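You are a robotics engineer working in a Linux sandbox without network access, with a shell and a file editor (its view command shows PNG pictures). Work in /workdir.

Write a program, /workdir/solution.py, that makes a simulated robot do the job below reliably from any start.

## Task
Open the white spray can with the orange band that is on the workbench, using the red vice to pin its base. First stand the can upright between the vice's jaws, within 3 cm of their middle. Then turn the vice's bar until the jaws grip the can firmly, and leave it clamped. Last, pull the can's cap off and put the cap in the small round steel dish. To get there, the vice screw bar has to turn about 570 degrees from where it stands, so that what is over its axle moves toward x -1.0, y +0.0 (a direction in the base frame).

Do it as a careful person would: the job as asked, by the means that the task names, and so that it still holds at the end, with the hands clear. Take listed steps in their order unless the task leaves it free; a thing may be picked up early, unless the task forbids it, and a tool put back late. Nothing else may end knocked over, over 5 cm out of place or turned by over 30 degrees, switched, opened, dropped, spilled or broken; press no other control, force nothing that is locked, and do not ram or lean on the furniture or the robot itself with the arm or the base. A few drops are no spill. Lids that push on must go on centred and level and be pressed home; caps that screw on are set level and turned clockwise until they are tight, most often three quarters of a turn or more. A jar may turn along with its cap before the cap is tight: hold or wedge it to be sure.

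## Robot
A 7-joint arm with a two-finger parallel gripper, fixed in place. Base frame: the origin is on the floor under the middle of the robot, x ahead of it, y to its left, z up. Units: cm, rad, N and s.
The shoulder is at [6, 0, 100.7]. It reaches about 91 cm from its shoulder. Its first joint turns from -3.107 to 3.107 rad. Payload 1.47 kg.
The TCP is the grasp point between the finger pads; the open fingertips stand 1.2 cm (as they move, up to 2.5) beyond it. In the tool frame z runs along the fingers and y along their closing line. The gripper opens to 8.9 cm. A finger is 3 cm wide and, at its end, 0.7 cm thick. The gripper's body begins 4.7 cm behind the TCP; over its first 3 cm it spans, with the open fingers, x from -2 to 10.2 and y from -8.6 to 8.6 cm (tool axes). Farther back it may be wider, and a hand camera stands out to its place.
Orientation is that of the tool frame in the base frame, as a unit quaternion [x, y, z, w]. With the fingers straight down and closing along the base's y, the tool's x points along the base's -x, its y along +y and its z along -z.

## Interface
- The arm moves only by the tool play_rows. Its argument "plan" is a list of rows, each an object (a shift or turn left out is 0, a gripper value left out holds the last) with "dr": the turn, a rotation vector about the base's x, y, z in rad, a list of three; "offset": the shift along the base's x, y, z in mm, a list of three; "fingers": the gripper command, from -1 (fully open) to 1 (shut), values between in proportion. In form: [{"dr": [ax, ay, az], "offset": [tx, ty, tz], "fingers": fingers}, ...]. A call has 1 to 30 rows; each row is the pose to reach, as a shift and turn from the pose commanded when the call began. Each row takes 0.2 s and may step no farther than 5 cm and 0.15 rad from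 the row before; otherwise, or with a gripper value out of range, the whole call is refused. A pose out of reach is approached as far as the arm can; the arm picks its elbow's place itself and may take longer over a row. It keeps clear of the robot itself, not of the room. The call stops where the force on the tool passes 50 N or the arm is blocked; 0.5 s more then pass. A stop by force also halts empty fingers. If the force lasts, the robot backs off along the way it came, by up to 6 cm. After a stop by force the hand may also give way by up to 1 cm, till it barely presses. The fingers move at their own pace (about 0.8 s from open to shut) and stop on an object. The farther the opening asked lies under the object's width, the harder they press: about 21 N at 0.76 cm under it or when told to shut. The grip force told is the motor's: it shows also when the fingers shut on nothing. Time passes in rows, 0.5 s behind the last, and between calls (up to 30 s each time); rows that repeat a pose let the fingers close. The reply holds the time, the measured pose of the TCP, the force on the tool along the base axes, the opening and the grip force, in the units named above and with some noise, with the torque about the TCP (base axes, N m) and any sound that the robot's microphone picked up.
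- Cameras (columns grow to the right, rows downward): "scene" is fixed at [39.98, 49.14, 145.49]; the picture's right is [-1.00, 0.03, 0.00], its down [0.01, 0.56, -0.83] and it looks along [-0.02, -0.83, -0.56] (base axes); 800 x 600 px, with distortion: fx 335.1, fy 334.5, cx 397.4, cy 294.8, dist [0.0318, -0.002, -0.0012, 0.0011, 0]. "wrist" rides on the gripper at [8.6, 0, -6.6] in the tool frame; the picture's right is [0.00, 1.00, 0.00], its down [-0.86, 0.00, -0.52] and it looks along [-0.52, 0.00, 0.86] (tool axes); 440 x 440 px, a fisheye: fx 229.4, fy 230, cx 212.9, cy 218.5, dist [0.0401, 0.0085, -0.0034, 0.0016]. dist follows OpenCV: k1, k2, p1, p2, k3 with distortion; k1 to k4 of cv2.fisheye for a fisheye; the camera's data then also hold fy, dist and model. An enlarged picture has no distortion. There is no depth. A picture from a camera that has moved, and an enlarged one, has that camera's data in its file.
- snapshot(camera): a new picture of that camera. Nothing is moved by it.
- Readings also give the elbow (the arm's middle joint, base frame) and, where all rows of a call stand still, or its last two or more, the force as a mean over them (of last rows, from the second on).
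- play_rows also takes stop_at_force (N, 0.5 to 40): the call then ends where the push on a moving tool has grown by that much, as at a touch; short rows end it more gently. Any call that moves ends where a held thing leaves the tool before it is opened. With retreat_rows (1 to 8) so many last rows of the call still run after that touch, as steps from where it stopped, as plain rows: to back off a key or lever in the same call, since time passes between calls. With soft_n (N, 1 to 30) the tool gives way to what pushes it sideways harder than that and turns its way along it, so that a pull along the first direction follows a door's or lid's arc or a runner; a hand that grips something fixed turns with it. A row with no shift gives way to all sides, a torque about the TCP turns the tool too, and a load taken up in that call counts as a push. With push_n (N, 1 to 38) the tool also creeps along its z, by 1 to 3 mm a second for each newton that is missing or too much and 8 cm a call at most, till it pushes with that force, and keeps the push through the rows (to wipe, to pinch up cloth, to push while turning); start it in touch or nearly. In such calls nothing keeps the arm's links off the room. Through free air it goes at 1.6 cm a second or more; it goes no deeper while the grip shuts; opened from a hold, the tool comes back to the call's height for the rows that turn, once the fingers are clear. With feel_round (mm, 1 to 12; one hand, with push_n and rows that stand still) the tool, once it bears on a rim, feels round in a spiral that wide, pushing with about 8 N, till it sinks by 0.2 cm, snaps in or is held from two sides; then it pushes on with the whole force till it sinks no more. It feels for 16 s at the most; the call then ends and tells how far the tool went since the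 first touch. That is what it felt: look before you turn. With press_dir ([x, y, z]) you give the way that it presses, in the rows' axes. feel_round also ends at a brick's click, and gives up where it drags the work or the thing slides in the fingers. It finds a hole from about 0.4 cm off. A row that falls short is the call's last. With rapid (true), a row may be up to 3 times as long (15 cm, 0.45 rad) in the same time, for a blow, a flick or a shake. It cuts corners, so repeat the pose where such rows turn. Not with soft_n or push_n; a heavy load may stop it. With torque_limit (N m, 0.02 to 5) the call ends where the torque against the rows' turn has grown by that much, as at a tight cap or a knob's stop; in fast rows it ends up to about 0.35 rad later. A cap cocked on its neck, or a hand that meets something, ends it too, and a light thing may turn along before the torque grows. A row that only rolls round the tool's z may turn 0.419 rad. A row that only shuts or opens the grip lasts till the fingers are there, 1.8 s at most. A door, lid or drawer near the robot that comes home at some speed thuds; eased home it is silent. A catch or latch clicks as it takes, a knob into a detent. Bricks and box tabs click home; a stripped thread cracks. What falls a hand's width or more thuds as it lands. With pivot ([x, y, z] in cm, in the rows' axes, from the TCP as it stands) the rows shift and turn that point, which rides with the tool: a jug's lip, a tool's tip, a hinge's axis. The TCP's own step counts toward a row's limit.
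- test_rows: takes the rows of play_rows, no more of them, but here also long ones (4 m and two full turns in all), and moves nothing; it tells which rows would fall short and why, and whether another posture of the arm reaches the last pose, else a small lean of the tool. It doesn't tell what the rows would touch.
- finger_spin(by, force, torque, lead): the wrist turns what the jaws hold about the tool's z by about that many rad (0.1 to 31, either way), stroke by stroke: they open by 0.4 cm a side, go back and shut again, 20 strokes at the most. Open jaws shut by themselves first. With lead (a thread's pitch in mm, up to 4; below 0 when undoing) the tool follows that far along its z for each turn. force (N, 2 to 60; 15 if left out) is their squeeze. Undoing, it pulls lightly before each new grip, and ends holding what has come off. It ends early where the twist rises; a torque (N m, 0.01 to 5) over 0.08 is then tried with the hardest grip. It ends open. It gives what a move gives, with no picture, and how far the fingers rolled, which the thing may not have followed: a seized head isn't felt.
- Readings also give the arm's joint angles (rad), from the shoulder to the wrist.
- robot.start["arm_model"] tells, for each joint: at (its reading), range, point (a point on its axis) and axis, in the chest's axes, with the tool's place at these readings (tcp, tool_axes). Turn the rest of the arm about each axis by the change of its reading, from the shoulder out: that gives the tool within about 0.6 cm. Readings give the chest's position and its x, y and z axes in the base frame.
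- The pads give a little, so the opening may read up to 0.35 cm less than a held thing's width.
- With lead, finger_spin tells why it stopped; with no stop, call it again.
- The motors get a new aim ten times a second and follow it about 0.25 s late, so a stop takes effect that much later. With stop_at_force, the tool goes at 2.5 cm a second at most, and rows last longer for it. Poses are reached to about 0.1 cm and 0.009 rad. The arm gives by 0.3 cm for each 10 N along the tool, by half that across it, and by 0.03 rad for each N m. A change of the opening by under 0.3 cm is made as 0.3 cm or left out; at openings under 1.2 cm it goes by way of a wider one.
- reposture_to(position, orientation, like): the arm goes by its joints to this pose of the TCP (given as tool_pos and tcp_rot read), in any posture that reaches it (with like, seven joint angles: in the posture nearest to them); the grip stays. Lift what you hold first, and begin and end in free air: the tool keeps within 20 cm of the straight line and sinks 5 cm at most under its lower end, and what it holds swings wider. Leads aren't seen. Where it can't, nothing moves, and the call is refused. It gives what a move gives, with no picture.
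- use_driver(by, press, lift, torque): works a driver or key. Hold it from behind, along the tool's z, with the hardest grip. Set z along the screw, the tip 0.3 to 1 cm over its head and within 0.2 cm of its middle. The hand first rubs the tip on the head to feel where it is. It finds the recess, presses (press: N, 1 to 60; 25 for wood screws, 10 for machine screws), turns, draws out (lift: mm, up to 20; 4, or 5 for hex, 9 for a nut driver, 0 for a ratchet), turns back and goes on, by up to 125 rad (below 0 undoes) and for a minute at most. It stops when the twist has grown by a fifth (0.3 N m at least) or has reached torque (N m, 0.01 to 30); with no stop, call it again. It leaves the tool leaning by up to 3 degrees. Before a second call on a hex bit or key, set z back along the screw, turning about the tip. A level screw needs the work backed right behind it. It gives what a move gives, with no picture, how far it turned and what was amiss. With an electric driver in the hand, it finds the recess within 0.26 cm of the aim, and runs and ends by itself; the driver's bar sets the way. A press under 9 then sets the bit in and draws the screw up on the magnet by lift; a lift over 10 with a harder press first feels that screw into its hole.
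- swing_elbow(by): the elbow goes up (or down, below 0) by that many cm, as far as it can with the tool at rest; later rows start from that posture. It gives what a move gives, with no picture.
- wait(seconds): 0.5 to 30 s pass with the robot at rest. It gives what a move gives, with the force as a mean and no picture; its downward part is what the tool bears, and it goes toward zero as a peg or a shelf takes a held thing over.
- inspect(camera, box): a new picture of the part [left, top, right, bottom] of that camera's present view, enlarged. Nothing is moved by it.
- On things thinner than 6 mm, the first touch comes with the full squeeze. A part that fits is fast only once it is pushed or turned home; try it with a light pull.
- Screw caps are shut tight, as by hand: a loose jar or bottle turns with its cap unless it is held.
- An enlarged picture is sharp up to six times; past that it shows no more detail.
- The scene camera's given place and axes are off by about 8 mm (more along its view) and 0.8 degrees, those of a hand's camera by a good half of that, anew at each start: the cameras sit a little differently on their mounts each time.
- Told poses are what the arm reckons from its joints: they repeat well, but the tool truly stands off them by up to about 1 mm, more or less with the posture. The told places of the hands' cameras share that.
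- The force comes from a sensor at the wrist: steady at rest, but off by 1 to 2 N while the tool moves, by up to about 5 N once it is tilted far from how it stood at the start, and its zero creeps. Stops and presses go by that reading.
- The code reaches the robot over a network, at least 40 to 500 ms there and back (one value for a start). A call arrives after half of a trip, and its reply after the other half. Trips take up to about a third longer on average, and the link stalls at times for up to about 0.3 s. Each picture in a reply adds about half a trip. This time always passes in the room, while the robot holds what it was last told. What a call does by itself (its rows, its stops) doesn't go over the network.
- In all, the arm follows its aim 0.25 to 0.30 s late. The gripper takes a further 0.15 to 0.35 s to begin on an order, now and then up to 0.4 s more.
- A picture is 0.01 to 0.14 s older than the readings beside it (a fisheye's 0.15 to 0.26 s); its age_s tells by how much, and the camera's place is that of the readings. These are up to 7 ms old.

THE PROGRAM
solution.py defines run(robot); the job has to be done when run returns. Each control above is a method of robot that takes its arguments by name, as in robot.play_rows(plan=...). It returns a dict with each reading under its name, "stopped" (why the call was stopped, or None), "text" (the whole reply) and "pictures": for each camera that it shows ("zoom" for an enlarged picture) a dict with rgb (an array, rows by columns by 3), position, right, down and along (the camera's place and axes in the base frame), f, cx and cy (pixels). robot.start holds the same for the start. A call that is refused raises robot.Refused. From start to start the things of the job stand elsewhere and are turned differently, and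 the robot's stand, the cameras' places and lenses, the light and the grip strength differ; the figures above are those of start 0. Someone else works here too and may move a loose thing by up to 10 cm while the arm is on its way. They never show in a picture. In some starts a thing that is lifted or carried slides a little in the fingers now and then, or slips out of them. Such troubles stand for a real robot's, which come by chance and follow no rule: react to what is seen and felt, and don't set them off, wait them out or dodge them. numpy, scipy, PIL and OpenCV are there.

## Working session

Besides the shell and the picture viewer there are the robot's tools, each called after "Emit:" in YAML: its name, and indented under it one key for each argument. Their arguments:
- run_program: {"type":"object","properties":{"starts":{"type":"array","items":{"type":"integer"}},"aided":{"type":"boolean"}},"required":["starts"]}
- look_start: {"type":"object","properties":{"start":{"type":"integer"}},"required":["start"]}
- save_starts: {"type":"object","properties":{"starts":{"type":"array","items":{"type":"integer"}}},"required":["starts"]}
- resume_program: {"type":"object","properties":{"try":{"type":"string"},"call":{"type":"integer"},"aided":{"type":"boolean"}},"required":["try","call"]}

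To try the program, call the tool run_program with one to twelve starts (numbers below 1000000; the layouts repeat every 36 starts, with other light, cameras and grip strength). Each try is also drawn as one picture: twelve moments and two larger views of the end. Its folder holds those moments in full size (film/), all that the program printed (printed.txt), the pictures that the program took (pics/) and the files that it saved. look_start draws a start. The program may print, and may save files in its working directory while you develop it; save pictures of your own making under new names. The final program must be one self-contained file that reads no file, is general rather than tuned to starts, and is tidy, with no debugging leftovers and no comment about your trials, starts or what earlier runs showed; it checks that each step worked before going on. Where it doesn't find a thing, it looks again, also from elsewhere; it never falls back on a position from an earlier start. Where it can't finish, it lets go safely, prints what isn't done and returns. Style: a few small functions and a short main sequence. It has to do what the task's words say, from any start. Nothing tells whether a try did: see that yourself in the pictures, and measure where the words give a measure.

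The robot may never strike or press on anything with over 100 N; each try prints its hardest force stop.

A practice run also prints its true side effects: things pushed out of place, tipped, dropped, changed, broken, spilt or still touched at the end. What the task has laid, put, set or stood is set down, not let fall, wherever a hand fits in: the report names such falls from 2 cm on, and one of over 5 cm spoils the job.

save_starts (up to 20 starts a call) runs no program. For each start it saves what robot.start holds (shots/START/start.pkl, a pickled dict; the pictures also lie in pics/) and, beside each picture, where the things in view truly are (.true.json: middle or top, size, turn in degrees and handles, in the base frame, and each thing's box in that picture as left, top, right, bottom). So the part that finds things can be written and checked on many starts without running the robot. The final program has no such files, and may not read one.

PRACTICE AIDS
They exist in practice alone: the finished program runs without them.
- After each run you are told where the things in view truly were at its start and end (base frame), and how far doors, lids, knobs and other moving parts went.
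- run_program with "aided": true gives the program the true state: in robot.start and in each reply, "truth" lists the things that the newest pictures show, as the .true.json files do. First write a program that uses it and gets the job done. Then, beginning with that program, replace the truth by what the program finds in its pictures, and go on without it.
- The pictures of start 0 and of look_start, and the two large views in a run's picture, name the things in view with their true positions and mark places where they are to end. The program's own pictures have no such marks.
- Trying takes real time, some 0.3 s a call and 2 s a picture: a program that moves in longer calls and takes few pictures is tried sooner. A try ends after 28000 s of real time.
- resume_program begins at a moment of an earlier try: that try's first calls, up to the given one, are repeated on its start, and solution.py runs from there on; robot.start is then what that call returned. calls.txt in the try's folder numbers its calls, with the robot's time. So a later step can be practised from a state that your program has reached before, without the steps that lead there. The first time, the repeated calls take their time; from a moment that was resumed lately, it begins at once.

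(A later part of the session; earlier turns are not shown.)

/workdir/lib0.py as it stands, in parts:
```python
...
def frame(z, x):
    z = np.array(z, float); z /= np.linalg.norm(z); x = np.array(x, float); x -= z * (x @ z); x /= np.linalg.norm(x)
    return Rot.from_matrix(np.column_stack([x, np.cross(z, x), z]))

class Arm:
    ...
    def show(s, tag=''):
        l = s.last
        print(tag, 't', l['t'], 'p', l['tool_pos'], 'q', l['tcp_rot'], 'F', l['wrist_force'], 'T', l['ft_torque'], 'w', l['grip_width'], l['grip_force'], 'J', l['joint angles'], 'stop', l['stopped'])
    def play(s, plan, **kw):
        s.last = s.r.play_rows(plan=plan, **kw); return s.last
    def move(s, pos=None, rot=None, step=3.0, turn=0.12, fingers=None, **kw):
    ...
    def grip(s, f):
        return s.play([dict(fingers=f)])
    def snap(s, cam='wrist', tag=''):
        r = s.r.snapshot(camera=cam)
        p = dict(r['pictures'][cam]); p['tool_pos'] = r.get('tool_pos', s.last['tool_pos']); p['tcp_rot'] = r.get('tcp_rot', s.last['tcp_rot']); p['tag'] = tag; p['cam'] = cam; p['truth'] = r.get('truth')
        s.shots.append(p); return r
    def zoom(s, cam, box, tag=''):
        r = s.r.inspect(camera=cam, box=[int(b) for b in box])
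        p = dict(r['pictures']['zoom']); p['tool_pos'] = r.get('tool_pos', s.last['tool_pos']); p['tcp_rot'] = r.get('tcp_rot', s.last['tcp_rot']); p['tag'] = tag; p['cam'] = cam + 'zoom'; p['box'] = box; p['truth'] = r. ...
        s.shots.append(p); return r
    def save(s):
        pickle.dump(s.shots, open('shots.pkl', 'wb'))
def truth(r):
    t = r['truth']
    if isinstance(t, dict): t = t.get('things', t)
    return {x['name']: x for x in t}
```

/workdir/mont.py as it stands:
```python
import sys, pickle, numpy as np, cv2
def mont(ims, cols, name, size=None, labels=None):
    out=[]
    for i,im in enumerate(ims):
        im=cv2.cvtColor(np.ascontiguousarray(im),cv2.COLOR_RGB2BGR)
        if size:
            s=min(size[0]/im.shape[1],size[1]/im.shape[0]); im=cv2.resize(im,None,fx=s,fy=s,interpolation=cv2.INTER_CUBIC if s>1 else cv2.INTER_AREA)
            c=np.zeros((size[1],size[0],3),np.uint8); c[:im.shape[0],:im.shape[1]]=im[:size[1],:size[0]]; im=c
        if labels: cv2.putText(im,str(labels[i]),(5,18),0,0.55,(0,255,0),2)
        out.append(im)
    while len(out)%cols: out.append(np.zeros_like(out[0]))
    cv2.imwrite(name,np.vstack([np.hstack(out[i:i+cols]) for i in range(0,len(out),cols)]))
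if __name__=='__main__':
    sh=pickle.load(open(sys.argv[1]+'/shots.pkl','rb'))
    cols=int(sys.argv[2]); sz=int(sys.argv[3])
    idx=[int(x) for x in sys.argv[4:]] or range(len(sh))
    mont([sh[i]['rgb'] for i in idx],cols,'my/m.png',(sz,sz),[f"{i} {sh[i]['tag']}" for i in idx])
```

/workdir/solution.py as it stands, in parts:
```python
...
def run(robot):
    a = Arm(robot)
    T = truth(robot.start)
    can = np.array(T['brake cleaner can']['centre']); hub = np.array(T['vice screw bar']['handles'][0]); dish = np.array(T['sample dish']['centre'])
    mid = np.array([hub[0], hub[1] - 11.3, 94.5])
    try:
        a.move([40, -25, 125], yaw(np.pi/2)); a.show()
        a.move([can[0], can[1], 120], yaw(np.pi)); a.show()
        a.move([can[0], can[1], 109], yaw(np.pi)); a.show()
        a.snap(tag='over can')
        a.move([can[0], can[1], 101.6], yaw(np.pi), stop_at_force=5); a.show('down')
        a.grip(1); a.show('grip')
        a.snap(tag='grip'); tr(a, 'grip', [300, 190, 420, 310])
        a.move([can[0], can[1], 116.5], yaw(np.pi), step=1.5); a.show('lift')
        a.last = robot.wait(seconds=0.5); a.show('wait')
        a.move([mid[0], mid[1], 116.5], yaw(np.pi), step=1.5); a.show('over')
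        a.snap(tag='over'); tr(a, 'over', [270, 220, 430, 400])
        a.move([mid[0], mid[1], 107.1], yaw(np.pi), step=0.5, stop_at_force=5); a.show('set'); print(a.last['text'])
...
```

```bash
cd /workdir; head -40 runs/005_start0/printed.txt | cut -c1-330; python3 mont.py runs/005_start0 4 480 0 1 2 3 4 5 6 7
```

```text
 t 3.4 p [39.98, -25.02, 125.06] q [0.708, -0.706, -0.001, 0.0] F [-0.2, -0.6, 0.5] T [0.09, -0.01, 0.01] w 8.88 0.0 J [-0.703, 0.014, 0.07, 1.18, 0.0, 1.95, 0.934] stop None
 t 6.6 p [49.89, -33.06, 120.54] q [0.994, -0.105, 0.003, 0.0] F [0.3, -0.6, 0.1] T [0.09, 0.04, -0.01] w 8.88 0.0 J [-0.681, 0.667, 0.145, 0.347, -0.103, 2.124, -0.41] stop None
 t 8.2 p [51.3, -34.35, 108.99] q [1.0, -0.001, -0.002, 0.0] F [-0.1, -0.6, 0.1] T [0.08, 0.0, 0.0] w 8.88 0.1 J [-0.717, 0.351, 0.094, 1.236, -0.035, 1.56, -0.627] stop None
down t 11.9 p [51.38, -34.48, 101.58] q [1.0, -0.002, 0.002, -0.001] F [0.1, -0.4, 0.2] T [0.07, 0.03, 0.0] w 8.88 0.1 J [-0.721, 0.321, 0.086, 1.489, -0.024, 1.33, -0.632] stop None
grip t 13.8 p [51.41, -34.41, 101.62] q [1.0, -0.002, 0.003, -0.001] F [0.1, -0.6, -0.1] T [0.1, -0.01, -0.01] w 6.59 20.7 J [-0.719, 0.321, 0.086, 1.491, -0.024, 1.328, -0.63] stop None
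grip {'brake cleaner can': ([51.4, -34.4, 96.1], None, 0), 'vice jaw': ([52.0, -2.8, 95.0], 7.2, None), 'vice screw bar': ([52.0, 4.7, 92.6], 4320.0, None), 'sample dish': ([35.4, -23.4, 89.1], None, 0), 'lid': ([51.4, -34.4, 103.3], None, 0), 'keys drawer': ([65.0, -34.4, 75.2], 0.0, None), 'workshop rag': ([64.8, -66.2, 88.1],
lift t 15.8 p [51.4, -34.45, 110.03] q [1.0, 0.003, -0.002, 0.003] F [0.3, -0.5, -0.4] T [0.07, 0.04, -0.02] w 3.67 2.4 J [-0.703, 0.365, 0.079, 1.185, -0.035, 1.593, -0.635] stop stopped in row 6: the held thing left the tool; the commanded pose is now the measured one
wait t 16.9 p [51.4, -34.45, 110.03] q [1.0, 0.003, -0.002, 0.003] F [0.2, -0.2, -0.2] T [0.02, 0.04, 0.0] w 0.0 17.4 J [-0.703, 0.365, 0.079, 1.185, -0.035, 1.593, -0.635] stop None
over t 21.6 p [51.98, -6.43, 116.47] q [1.0, -0.001, -0.001, 0.0] F [0.1, -0.2, -0.1] T [0.02, 0.04, 0.0] w 0.0 17.0 J [-0.4, 0.012, 0.264, 1.457, -0.003, 1.674, -0.134] stop None
over {'brake cleaner can': ([51.0, -32.9, 96.1], None, 0), 'vice jaw': ([52.0, -2.8, 95.0], 7.2, None), 'vice screw bar': ([52.0, 4.7, 92.6], 4320.0, None), 'sample dish': ([35.4, -23.4, 89.1], None, 0), 'lid': ([51.0, -32.9, 103.3], None, 0)}
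set t 26.2 p [52.02, -6.37, 107.17] q [1.0, -0.002, -0.001, 0.0] F [-0.2, -0.2, 0.4] T [0.02, -0.02, 0.01] w 0.0 17.0 J [-0.394, -0.051, 0.25, 1.796, 0.014, 1.396, -0.145] stop None
t: 26.2
tool_pos: [52.02, -6.37, 107.17]
tcp_rot: [1.0, -0.002, -0.001, 0.0]
wrist_force: [-0.2, -0.2, 0.4]
ft_torque: [0.02, -0.02, 0.01]
grip_width: 0.0
grip_force: 17.0
joint angles: [-0.394, -0.051, 0.25, 1.796, 0.014, 1.396, -0.145]
elbow: [9.8, -0.21, 130.2]
joints allow a turn about the tool's z of: [3.142, -2.793]
chest position: [-0.01, -0.0, 100.71]
chest axes: [[1.0, 0.0, 0.0], [0.0, 1.0, 0.0], [0.0, 0.0, 1.0]]
wait t 27.2 p [52.02, -6.38, 107.17] q [1.0, -0.002, 0.0, 0.0] F [0.0, 0.1, 0.5] T [-0.01, 0.02, 0.0] w 0.0 16.4 J [-0.396, -0.051, 0.25, 1.796, 0.014, 1.396, -0.145] stop None
open t 29.0 p [52.02, -6.37, 107.17] q [1.0, 0.002, 0.0, 0.0] F [0.1, -0.2, 0.7] T [0.04, 0.03, 0.01] w 8.88 0.1 J [-0.394, -0.051, 0.25, 1.796, 0.014, 1.396, -0.152] stop None
up t 30.5 p [51.98, -6.38, 118.01] q [1.0, -0.003, 0.002, 0.0] F [0.0, 0.0, 0.4] T [0.01, 0.02, 0.0] w 8.88 0.1 J [-0.379, 0.028, 0.246, 1.393, -0.007, 1.717, -0.127] stop None
stood {'brake cleaner can': ([51.0, -32.9, 96.1], None, 0), 'vice jaw': ([52.0, -2.8, 95.0], 7.2, None), 'vice screw bar': ([52.0, 4.7, 92.6], 4320.0, None), 'sample dish': ([35.4, -23.4, 89.1], None, 0), 'lid': ([51.0, -32.9, 103.3], None, 0)}
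out t 32.8 p [51.98, 16.92, 117.97] q [1.0, 0.0, 0.001, 0.001] F [-0.2, -0.1, 0.4] T [0.04, -0.03, 0.0] w 8.88 0.0 J [-0.061, 0.143, 0.478, 1.269, -0.068, 1.745, 0.401] stop None
front t 36.4 p [52.04, 14.91, 92.56] q [0.707, -0.001, -0.003, 0.707] F [-1.0, -0.4, 0.1] T [-0.03, -0.05, 0.27] w 8.88 0.1 J [0.557, 0.929, 0.316, 1.363, -1.166, 2.269, 0.942] stop None
front t 41.1 p [51.99, 8.83, 92.63] q [-0.243, -0.664, 0.666, -0.24] F [-0.5, 0.1, 0.4] T [0.01, -0.05, 0.21] w 8.88 0.1 J [0.279, 0.857, 0.546, 1.581, -1.278, 2.283, -1.407] stop None
in t 43.2 p [51.98, 5.23, 92.58] q [-0.24, -0.664, 0.665, -0.244] F [-0.9, -0.3, 0.2] T [-0.02, -0.05, 0.26] w 8.83 0.1 J [0.208, 0.787, 0.538, 1.703, -1.288, 2.215, -1.389] stop None
in {'brake cleaner can': ([51.0, -32.9, 96.1], None, 0), 'vice jaw': ([52.0, -2.8, 95.0], 7.2, None), 'vice screw bar': ([52.0, 4.7, 92.6], 4320.0, None), 'sample dish': ([35.4, -23.4, 89.1], None, 0), 'lid': ([51.0, -32.9, 103.3], None, 0), 'long ejector pin': ([85.2, -25.0, 88.7], None, 88)}
turn 20 t 44.5 p [52.06, 5.23, 92.58] q [0.355, 0.614, -0.611, 0.352] F [-1.1, -0.5, -0.6] T [-0.12, -0.07, 0.28] w 8.83 0.1 J [0.211, 0.784, 0.529, 1.698, -1.279, 2.208, -1.044] stop None
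turn 40 t 45.6 p [51.97, 5.11, 92.6] q [-0.454, -0.542, 0.542, -0.455] F [-1.4, -0.2, 0.3] T [0.04, -0.03, 0.25] w 8.88 0.4 J [0.239, 0.771, 0.49, 1.705, -1.267, 2.19, -0.7] stop None
turn 60 t 46.8 p [52.0, 5.15, 92.61] q [0.541, 0.454, -0.455, 0.542] F [-0.7, -0.4, 0.5] T [0.02, -0.05, 0.23] w 8.83 0.0 J [0.269, 0.764, 0.452, 1.703, -1.251, 2.173, -0.356] stop None
turn {'brake cleaner can': ([51.0, -32.9, 96.1], None, 0), 'vice jaw': ([52.0, -2.8, 95.0], 7.14, None), 'vice screw bar': ([52.0, 4.7, 92.6], 4285.2, None), 'sample dish': ([35.4, -23.4, 89.1], None, 0), 'lid': ([51.0, -32.9, 103.3], None, 0), 'long ejector pin': ([85.2, -25.0, 88.7], None, 88)}
turn 80 t 48.1 p [52.0, 5.15, 92.61] q [0.612, 0.353, -0.354, 0.613] F [-0.8, -0.1, 0.2] T [-0.02, -0.05, 0.25] w 8.88 0.0 J [0.278, 0.759, 0.442, 1.705, -1.246, 2.166, -0.009] stop None
turn 100 t 49.3 p [52.01, 5.05, 92.63] q [0.665, 0.243, -0.241, 0.664] F [-1.3, -0.5, 0.3] T [-0.01, -0.02, 0.32] w 8.88 0.3 J [0.302, 0.745, 0.405, 1.712, -1.23, 2.142, 0.333] stop None
turn 120 t 50.5 p [52.01, 5.04, 92.64] q [0.696, 0.122, -0.125, 0.697] F [-1.3, -0.4, 1.1] T [0.08, -0.05, 0.29] w 8.88 0.1 J [0.311, 0.75, 0.394, 1.703, -1.225, 2.145, 0.681] stop None
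turn 140 t 51.7 p [52.04, 5.0, 92.58] q [0.707, -0.001, 0.002, 0.707] F [-0.2, -0.2, 0.2] T [0.03, 0.01, 0.27] w 8.88 0.6 J [0.339, 0.738, 0.356, 1.714, -1.213, 2.119, 1.03] stop None
```

View /workdir/my/m.png

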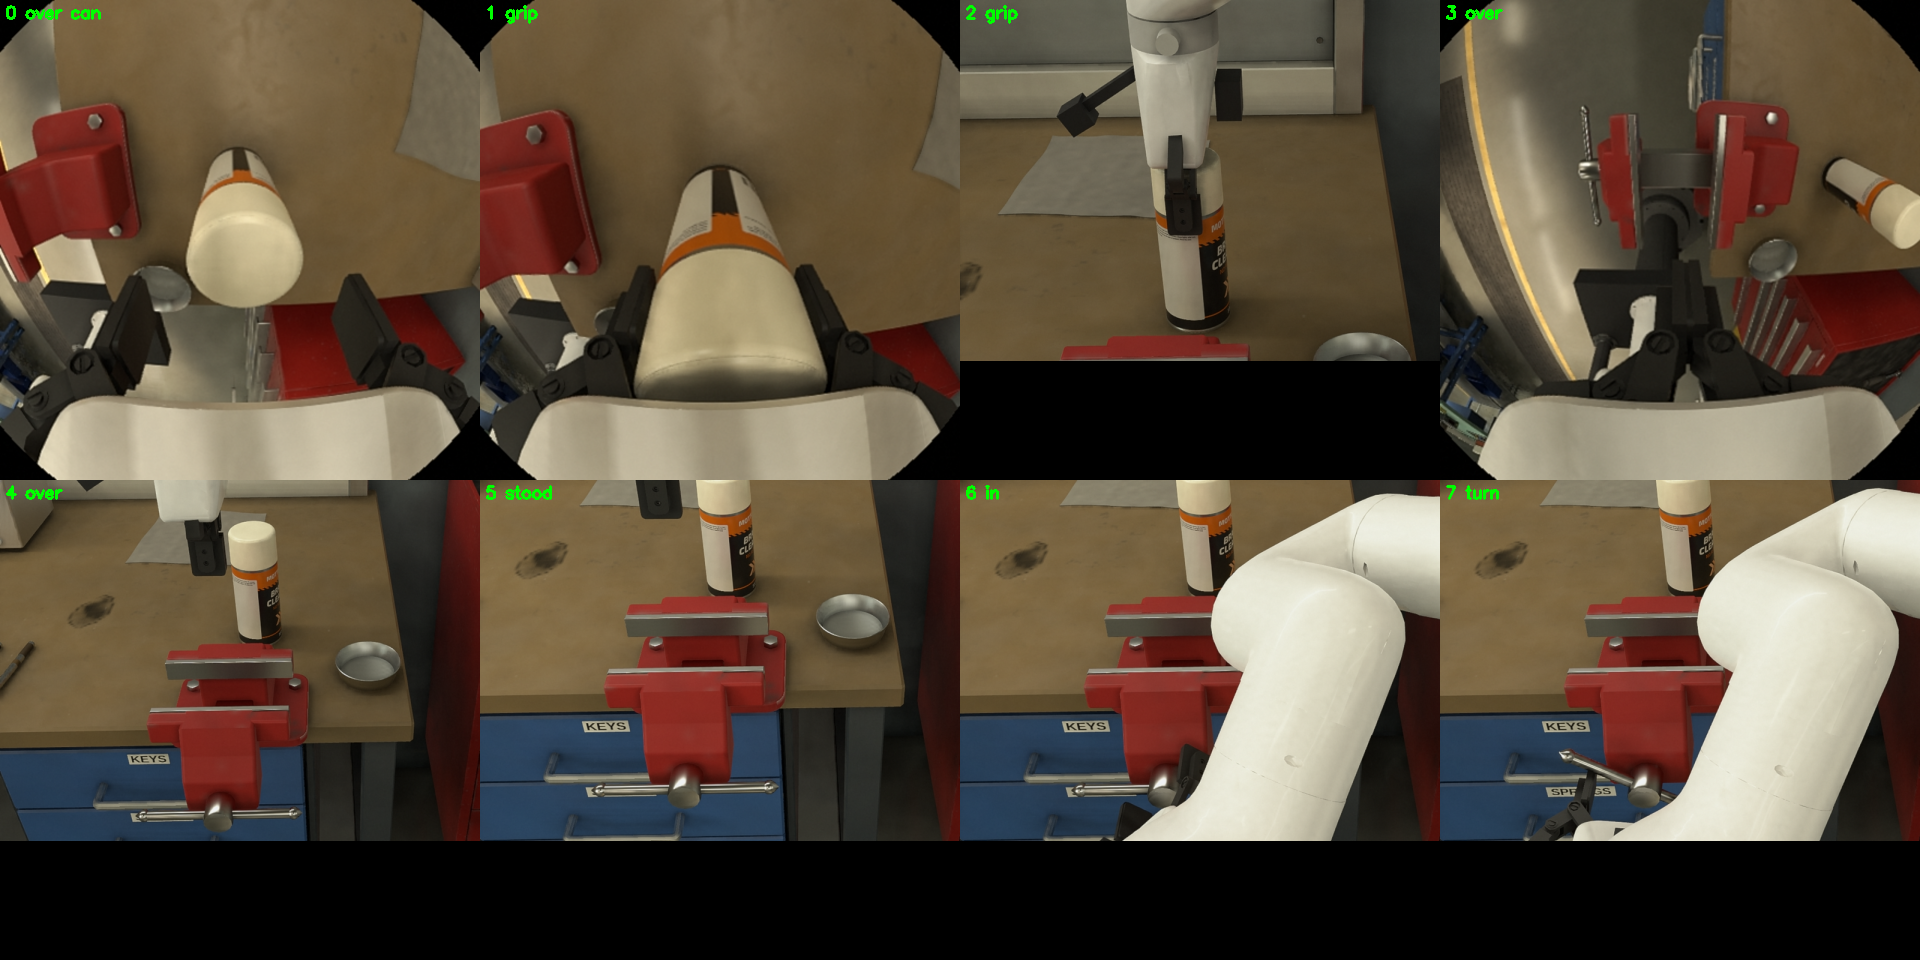

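```bash
cd /workdir; python3 -c "
import pickle, json, numpy as np
from scipy.spatial.transform import Rotation as Rot
np.set_printoptions(precision=2,suppress=True,linewidth=200)
for s in range(36):
    d=pickle.load(open(f'shots/{s}/start.pkl','rb'))
    w=d['pictures']['wrist']; R=Rot.from_quat(d['tcp_rot']).inv()
    sc=d['pictures']['scene']
    print(s,np.array(d['joint angles']),R.apply(w['position']-d['tool_pos']),R.apply(w['along']),w['f'],w['cx'],w['cy'],w['rgb'].shape[:2],w['model'],sc['f'],sc['model'])
"
```

```text
0 [-1.01 -0.37 -0.01  1.45 -0.    2.06  2.13] [ 8.63 -0.02 -6.61] [-0.52  0.    0.86] 229.4 212.9 218.5 (440, 440) fisheye 335.1 radial
1 [ 1.16 -0.48 -0.48  1.35 -0.27  2.21 -2.58] [ 8.76 -0.03 -6.59] [-0.52 -0.    0.86] 229.4 212.9 218.5 (440, 440) fisheye 406.6 radial
2 [ 1.22 -0.46 -0.48  1.33 -0.26  2.21 -2.51] [ 8.66 -0.03 -6.63] [-0.52 -0.    0.85] 229.4 212.9 218.5 (440, 440) fisheye 317.8 radial
3 [-1.74 -0.74  0.76  1.51  0.58  2.13  2.35] [ 8.65  0.   -6.65] [-0.52 -0.    0.86] 229.4 212.9 218.5 (440, 440) fisheye 381.5 radial
4 [-1.76 -0.62  0.78  1.46  0.49  2.09  2.32] [ 8.65 -0.01 -6.6 ] [-0.52 -0.    0.85] 229.4 212.9 218.5 (440, 440) fisheye 345.4 radial
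5 [-1.75 -0.79  0.76  1.57  0.61  2.12  2.32] [ 8.64 -0.03 -6.65] [-0.52 -0.    0.86] 229.4 212.9 218.5 (440, 440) fisheye 296.9 radial
6 [-0.7  -0.42  0.16  1.46  0.08  2.09  2.62] [ 8.66 -0.03 -6.62] [-0.52  0.    0.85] 229.4 212.9 218.5 (440, 440) fisheye 375.1 radial
7 [-0.66 -0.31  0.1   1.24  0.04  2.21  2.59] [ 8.66 -0.03 -6.64] [-0.52 -0.    0.86] 229.4 212.9 218.5 (440, 440) fisheye 370.7 radial
8 [ 1.04 -0.42 -0.25  1.44 -0.12  2.11 -2.4 ] [ 8.65 -0.04 -6.63] [-0.52 -0.    0.85] 229.4 212.9 218.5 (440, 440) fisheye 359.5 radial
9 [ 1.78 -0.62 -0.78  1.48 -0.48  2.08 -2.29] [ 8.63 -0.04 -6.64] [-0.52 -0.    0.86] 229.4 212.9 218.5 (440, 440) fisheye 371.6 radial
10 [-0.78 -0.2  -0.07  1.36 -0.01  1.99  2.28] [ 8.63 -0.03 -6.64] [-0.52 -0.    0.86] 229.4 212.9 218.5 (440, 440) fisheye 361.8 radial
11 [-0.67 -0.43  0.01  1.53  0.01  2.04  2.49] [ 8.65 -0.04 -6.65] [-0.52  0.    0.86] 229.4 212.9 218.5 (440, 440) fisheye 323.9 radial
12 [-0.36 -0.23 -0.38  1.45 -0.09  1.9   2.38] [ 8.67 -0.01 -6.6 ] [-0.52 -0.    0.86] 229.4 212.9 218.5 (440, 440) fisheye 311.8 radial
13 [-1.09 -0.22  0.    1.44  0.    1.92  2.06] [ 8.67 -0.02 -6.62] [-0.52  0.    0.86] 229.4 212.9 218.5 (440, 440) fisheye 351.7 radial
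14 [ 1.61 -0.63 -0.73  1.55 -0.46  2.05 -2.38] [ 8.64 -0.04 -6.66] [-0.52 -0.    0.86] 229.4 212.9 218.5 (440, 440) fisheye 365.0 radial
15 [-0.64 -0.36  0.    1.36 -0.    2.13  2.5 ] [ 8.65 -0.03 -6.64] [-0.52 -0.    0.86] 229.4 212.9 218.5 (440, 440) fisheye 334.9 radial
16 [-0.68 -0.36  0.15  1.33  0.06  2.16  2.63] [ 8.66 -0.04 -6.61] [-0.52 -0.    0.86] 229.4 212.9 218.5 (440, 440) fisheye 337.4 radial
17 [-0.57 -0.34 -0.17  1.68 -0.06  1.79  2.39] [ 8.66 -0.03 -6.63] [-0.52  0.    0.86] 229.4 212.9 218.5 (440, 440) fisheye 350.8 radial
18 [-0.7  -0.44  0.13  1.51  0.07  2.07  2.6 ] [ 8.66  0.   -6.63] [-0.52  0.    0.86] 229.4 212.9 218.5 (440, 440) fisheye 418.7 radial
19 [ 1.97 -1.16 -0.6   1.59 -0.89  2.41 -2.2 ] [ 8.66 -0.03 -6.65] [-0.52  0.    0.86] 229.4 212.9 218.5 (440, 440) fisheye 401.5 radial
20 [ 0.98 -0.24 -0.3   1.41 -0.07  1.96 -2.47] [ 8.64  0.   -6.64] [-0.52 -0.    0.86] 229.4 212.9 218.5 (440, 440) fisheye 320.8 radial
21 [-0.94 -0.28  0.    1.64  0.    1.78  2.2 ] [ 8.66 -0.06 -6.65] [-0.52 -0.    0.85] 229.4 212.9 218.5 (440, 440) fisheye 388.9 radial
22 [-0.92 -0.37 -0.    1.43 -0.    2.08  2.22] [ 8.64 -0.02 -6.63] [-0.52 -0.    0.86] 229.4 212.9 218.5 (440, 440) fisheye 340.5 radial
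23 [-0.38 -0.25 -0.29  1.38 -0.08  1.99  2.45] [ 8.66 -0.01 -6.62] [-0.52 -0.    0.86] 229.4 212.9 218.5 (440, 440) fisheye 409.5 radial
24 [ 1.15 -0.55 -0.35  1.62 -0.2   2.03 -2.38] [ 8.65 -0.03 -6.64] [-0.52 -0.    0.86] 229.4 212.9 218.5 (440, 440) fisheye 365.7 radial
25 [-0.62 -0.25  0.04  1.43  0.01  1.97  2.56] [ 8.62  0.01 -6.64] [-0.52 -0.    0.86] 229.4 212.9 218.5 (440, 440) fisheye 389.5 radial
26 [-0.6  -0.35 -0.09  1.36 -0.04  2.13  2.44] [ 8.64 -0.02 -6.65] [-0.52 -0.    0.86] 229.4 212.9 218.5 (440, 440) fisheye 370.6 radial
27 [-0.62 -0.37 -0.05  1.4  -0.02  2.12  2.46] [ 8.65 -0.03 -6.63] [-0.52  0.    0.86] 229.4 212.9 218.5 (440, 440) fisheye 388.4 radial
28 [-0.43 -0.23 -0.31  1.4  -0.08  1.97  2.38] [ 8.67 -0.02 -6.64] [-0.52  0.    0.86] 229.4 212.9 218.5 (440, 440) fisheye 323.5 radial
29 [-0.59 -0.33 -0.13  1.68 -0.04  1.79  2.42] [ 8.66 -0.03 -6.61] [-0.52  0.    0.86] 229.4 212.9 218.5 (440, 440) fisheye 371.2 radial
30 [-0.67 -0.29  0.15  1.35  0.05  2.08  2.64] [ 8.64 -0.01 -6.64] [-0.52 -0.    0.86] 229.4 212.9 218.5 (440, 440) fisheye 366.7 radial
31 [-1.76 -0.72  0.76  1.57  0.55  2.07  2.29] [ 8.62 -0.05 -6.64] [-0.52  0.    0.85] 229.4 212.9 218.5 (440, 440) fisheye 303.3 radial
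32 [-1.03 -0.22 -0.    1.44  0.    1.92  2.1 ] [ 8.65  0.   -6.63] [-0.52  0.    0.86] 229.4 212.9 218.5 (440, 440) fisheye 319.3 radial
33 [-0.36 -0.2  -0.36  1.31 -0.08  2.02  2.4 ] [ 8.67 -0.04 -6.64] [-0.52 -0.    0.86] 229.4 212.9 218.5 (440, 440) fisheye 416.8 radial
34 [ 1.71 -0.63 -0.62  1.19 -0.54  2.41 -2.37] [ 8.64  0.   -6.64] [-0.52  0.    0.86] 229.4 212.9 218.5 (440, 440) fisheye 366.0 radial
35 [ 1.03 -0.42 -0.25  1.44 -0.12  2.11 -2.4 ] [ 8.66 -0.03 -6.65] [-0.52  0.    0.86] 229.4 212.9 218.5 (440, 440) fisheye 297.3 radial
```

```bash
cd /workdir; cat > kin.py <<'EOF'
import pickle, numpy as np
from scipy.spatial.transform import Rotation as Rot
from scipy.optimize import least_squares
M=pickle.load(open('/workdir/shots/0/start.pkl','rb'))['arm_model']
def fk(q):
    T=np.eye(4)
    for i in range(7):
        R=Rot.from_rotvec(np.array(M['axis'][i])*(q[i]-M['at'][i])).as_matrix(); p=np.array(M['point'][i])
        A=np.eye(4); A[:3,:3]=R; A[:3,3]=p-R@p; T=T@A
    return T[:3,:3]@M['tcp']+T[:3,3]+[0,0,100.7], Rot.from_matrix(T[:3,:3]@np.array(M['tool_axes']).T)
def ik(p,R,q0):
    q0=np.array(q0,float)
    def f(q):
        a,b=fk(q); return np.r_[a-p,30*(b*R.inv()).as_rotvec(),0.01*(q-q0),0.3*(q[2]-q0[2])]
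    r=least_squares(f,q0,bounds=np.array(M['range']).T); return r.x,np.linalg.norm(r.fun[:6])
def hand(az,tilt): return Rot.from_euler('ZYX',[az,-tilt,np.pi])
if __name__=='__main__':
    np.set_printoptions(precision=2,suppress=True)
    print(hand(0.3,0.5).as_matrix())
    for p,az,t in [((38,-22,125),-0.6,30),((40,-20,128),-0.53,30),((47,-1.4,109),0,30),((47,-1.4,109),0,45),((55.4,-45.7,116),-0.75,30),((29.4,-16.3,93),-0.6,20),((29.4,-16.3,93),-1.6,20),((44.5,-57.4,100),-0.98,20)]:
        print(p,az,t,*ik(np.array(p),hand(az,np.radians(t)),[az,0,0,1.5,0,1.5,0]))
    for p in [(47,20,92.6),(57,10,92.6),(47,0,92.6),(52,5,92.6)]:
        print(p,*ik(np.array(p),hand(-np.pi/2,np.pi/2),[0.6,0.7,0,1.7,-1.2,2,2]))
EOF
python3 kin.py
```

```text
[[ 0.84  0.3   0.46]
 [ 0.26 -0.96  0.14]
 [ 0.48  0.   -0.88]]
(38, -22, 125) -0.6 30 [-0.6  -0.59 -0.    1.96  0.    1.25 -0.  ] 5.924020904259848e-06
(40, -20, 128) -0.53 30 [-0.53 -0.53 -0.    1.82  0.    1.33 -0.  ] 4.863641944176429e-06
(47, -1.4, 109) 0 30 [-0.04 -0.63 -0.    2.45  0.03  0.8  -0.06] 9.45405751026854e-06
(47, -1.4, 109) 0 45 [-0.04 -0.77 -0.    2.69  0.07  0.44 -0.09] 1.2067242288880277e-05
(55.4, -45.7, 116) -0.75 30 [-0.75  0.31  0.    1.3  -0.    1.01  0.  ] 1.9960725868814815e-06
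(29.4, -16.3, 93) -0.6 20 [-0.61 -0.97 -0.    2.99  0.01  0.77 -0.01] 1.2817585960024362e-05
(29.4, -16.3, 93) -1.6 20 [-0.39 -0.75  0.    2.83 -0.39  0.98  1.42] 1.807657029767614e-05
(44.5, -57.4, 100) -0.98 20 [-0.98  0.5   0.    1.39  0.    0.9   0.  ] 2.762157298703139e-06
(47, 20, 92.6) [ 0.89  0.91  0.    1.36 -0.91  2.21  2.49] 3.993550213976309e-06
(57, 10, 92.6) [ 0.65  0.91 -0.    1.37 -1.11  2.05  2.39] 3.2608099102099065e-06
(47, 0, 92.6) [ 0.58  0.53 -0.    2.03 -1.07  1.88  2.63] 3.917583034284249e-06
(52, 5, 92.6) [ 0.62  0.7  -0.    1.73 -1.08  1.96  2.53] 2.3617570739583445e-06
```

```bash
cd /workdir; cat >> lib0.py <<'EOF'

def hand(az, tilt): return Rot.from_euler('ZYX', [az, -tilt, np.pi])
def front(phi):
    return Rot.from_rotvec([0, -phi, 0]) * frame([0, -1, 0], [1, 0, 0])
def proj(p, X):
    d = np.array(X, float) - p['position']; c = np.array([d @ p['right'], d @ p['down'], d @ p['along']])
    return np.array([p['cx'] + p['f'] * c[0] / c[2], p['cy'] + p['f'] * c[1] / c[2]])
KEEP = ('brake cleaner can', 'lid', 'sample dish', 'vice screw bar')
def tr(a, tag, at, half=60):
    u, v = proj(a.r.start['pictures']['scene'], at) if 'scene' in a.r.start['pictures'] else (350, 320)
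    u = np.clip(u, half, 799 - half); v = np.clip(v, half, 599 - half)
    t = truth(a.zoom('scene', [u - half, v - half, u + half, v + half], tag))
    print(tag, {k[:6]: (v['centre'], v.get('now', v.get('tilt'))) for k, v in t.items() if k in KEEP})
    return t
def tw(a, tag):
    t = truth(a.snap('wrist', tag))
    print(tag, {k[:6]: (v['centre'], v.get('now', v.get('tilt'))) for k, v in t.items() if k in KEEP})
    return t
def azim(p): return np.arctan2(p[1], p[0] - 6)
def look_pose(target, dist, az, tilt, side=0):
    R = hand(az, tilt)
    cam = np.array(target, float) - dist * R.apply([-0.516, 0, 0.857])
    return cam - R.apply([8.65, side, -6.63]), R
EOF
cat lib0.py > solution.py; cat >> solution.py <<'EOF'

def run(robot):
    a = Arm(robot)
    T = truth(robot.start)
    hub = np.array(T['vice screw bar']['handles'][0])
    mid = np.array([hub[0], hub[1] - 11.3, 94.5]); Z = np.array([0, 0, 1.0]); tilt = np.radians(30)
    try:
        a.last = robot.reposture_to(position=[40, -20, 126], orientation=hand(-0.53, tilt).as_quat().tolist(), like=[-0.53, -0.53, 0, 1.85, 0, 1.3, 0]); a.show('home')
        T.update(tw(a, 'home'))
        for az, ti in ((-1.4, 0.54), (0, 0.54), (1.4, 0.54), (0, -0.05)):
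            a.move(*look_pose(mid + 5 * Z, 23, az, ti)); a.show('view'); T.update(tw(a, 'vice'))
        for attempt in range(4):
            can = np.array(T['brake cleaner can']['centre']); top = np.array([can[0], can[1], 105.6])
            R = hand(azim(can), tilt)
            a.move(top + 8 * Z - 3 * R.apply([0, 0, 1]), R, fingers=-1); a.show('over can')
            T.update(tw(a, 'over can'))
            if T['brake cleaner can']['tilt'] > 5: return
            if np.linalg.norm(T['brake cleaner can']['centre'] - can) > 1: continue
            a.move(top + 3 * Z, R)
            g = top - 3.0 * Z
            a.move(g, R, stop_at_force=5); a.show('down')
            a.grip(1); a.show('grip')
            a.move(g + 15 * Z, R, step=1.5); a.show('lift')
            if not a.last['stopped']:
                R = hand(0, tilt)
                a.move([mid[0], mid[1], g[2] + 15], R, step=1.5); a.show('carry')
            if not a.last['stopped']:
                tw(a, 'carry')
                a.move([mid[0], mid[1], g[2] + 5.5], R, step=0.3, stop_at_force=5); a.show('set')
                if a.last['grip_width'] > 5: break
            print(a.last['text'])
            a.last = robot.wait(seconds=2); T.update(tr(a, 'slipped', can, 90))
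        else:
            return
        a.grip(-1); a.show('open')
        a.move([mid[0], mid[1], 118], R); a.show('up')
        tw(a, 'stood')
        a.move([mid[0], hub[1] + 14, 118], hand(-1.0, 0.6)); a.show('out')
        a.move(hub + [0, 14, 0], front(np.pi / 2)); a.show('front'); tw(a, 'front')
        a.move(hub + [0, 8, 0], front(-0.5)); a.show('front')
        ph0 = -165
        ph = np.radians(ph0 - 35)
        a.move(hub + [0, 4, 0], front(ph)); a.show('front')
        a.move(hub + [0, 0.3, 0], front(ph), stop_at_force=5); a.show('in')
        for d in (-115, -25, 65, 100):
            a.move(hub + [0, 0.3 - max(0, d + 115) / 600, 0], front(np.radians(d)), torque_limit=2.0); a.show(f'turn {d+115}')
        a.move(hub + [0, 4, 0], None); a.show('out')
        for d in (0, -100):
            a.move(hub + [0, 4, 0], front(np.radians(d))); a.show('back')
        a.move(hub + [0, -0.1, 0], front(np.radians(d)), stop_at_force=5); a.show('in')
        for d in (-25, 35):
            a.move(hub + [0, 0.3 - (d + 295) / 600, 0], front(np.radians(d)), torque_limit=2.0); a.show(f'turn {d+295}')
        a.move(hub + [0, 4, 0], None); a.show('out')
        for d in (-60, -170):
            a.move(hub + [0, 4, 0], front(np.radians(d))); a.show('back')
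        a.move(hub + [0, -0.25, 0], front(np.radians(d)), stop_at_force=5); a.show('in')
        for d in range(-135, 110, 20):
            a.move(hub + [0, 0.3 - (d + 475) / 600, 0], front(np.radians(d)), torque_limit=1.5); a.show(f'turn {d+475}')
            if a.last['stopped'] or abs(a.last['ft_torque'][1]) > 2.5: break
        tr(a, 'turned', mid)
        a.move(None, Rot.from_rotvec([0, 0.4, 0]) * a.rot); a.show('ease')
        a.move(hub + [0, 14, 0], None); a.move(hub + [0, 14, 0], front(np.pi / 2)); tw(a, 'front')
        a.move([mid[0], hub[1] + 14, 118], hand(-1.0, 0.6)); a.show('out')
        R = hand(0, 0.35)
        top = mid + [0, -0.3, 17.6]
        a.move(top + 7 * Z, R); a.show('over cap'); T.update(tw(a, 'over cap'))
        top = np.array(T['lid']['centre']) + 2.3 * Z
        a.move(top - 0.4 * Z, R, stop_at_force=5); a.grip(1); a.show('grip cap')
        for k in range(1, 12):
            a.play([dict(offset=[0, 0, 2])]); a.show('pull')
        a.move(top + 5 * Z, R); a.show('pulled'); tw(a, 'pulled'); tr(a, 'pulled', top)
    finally:
        a.save()
EOF
```

```text
(no output)
```

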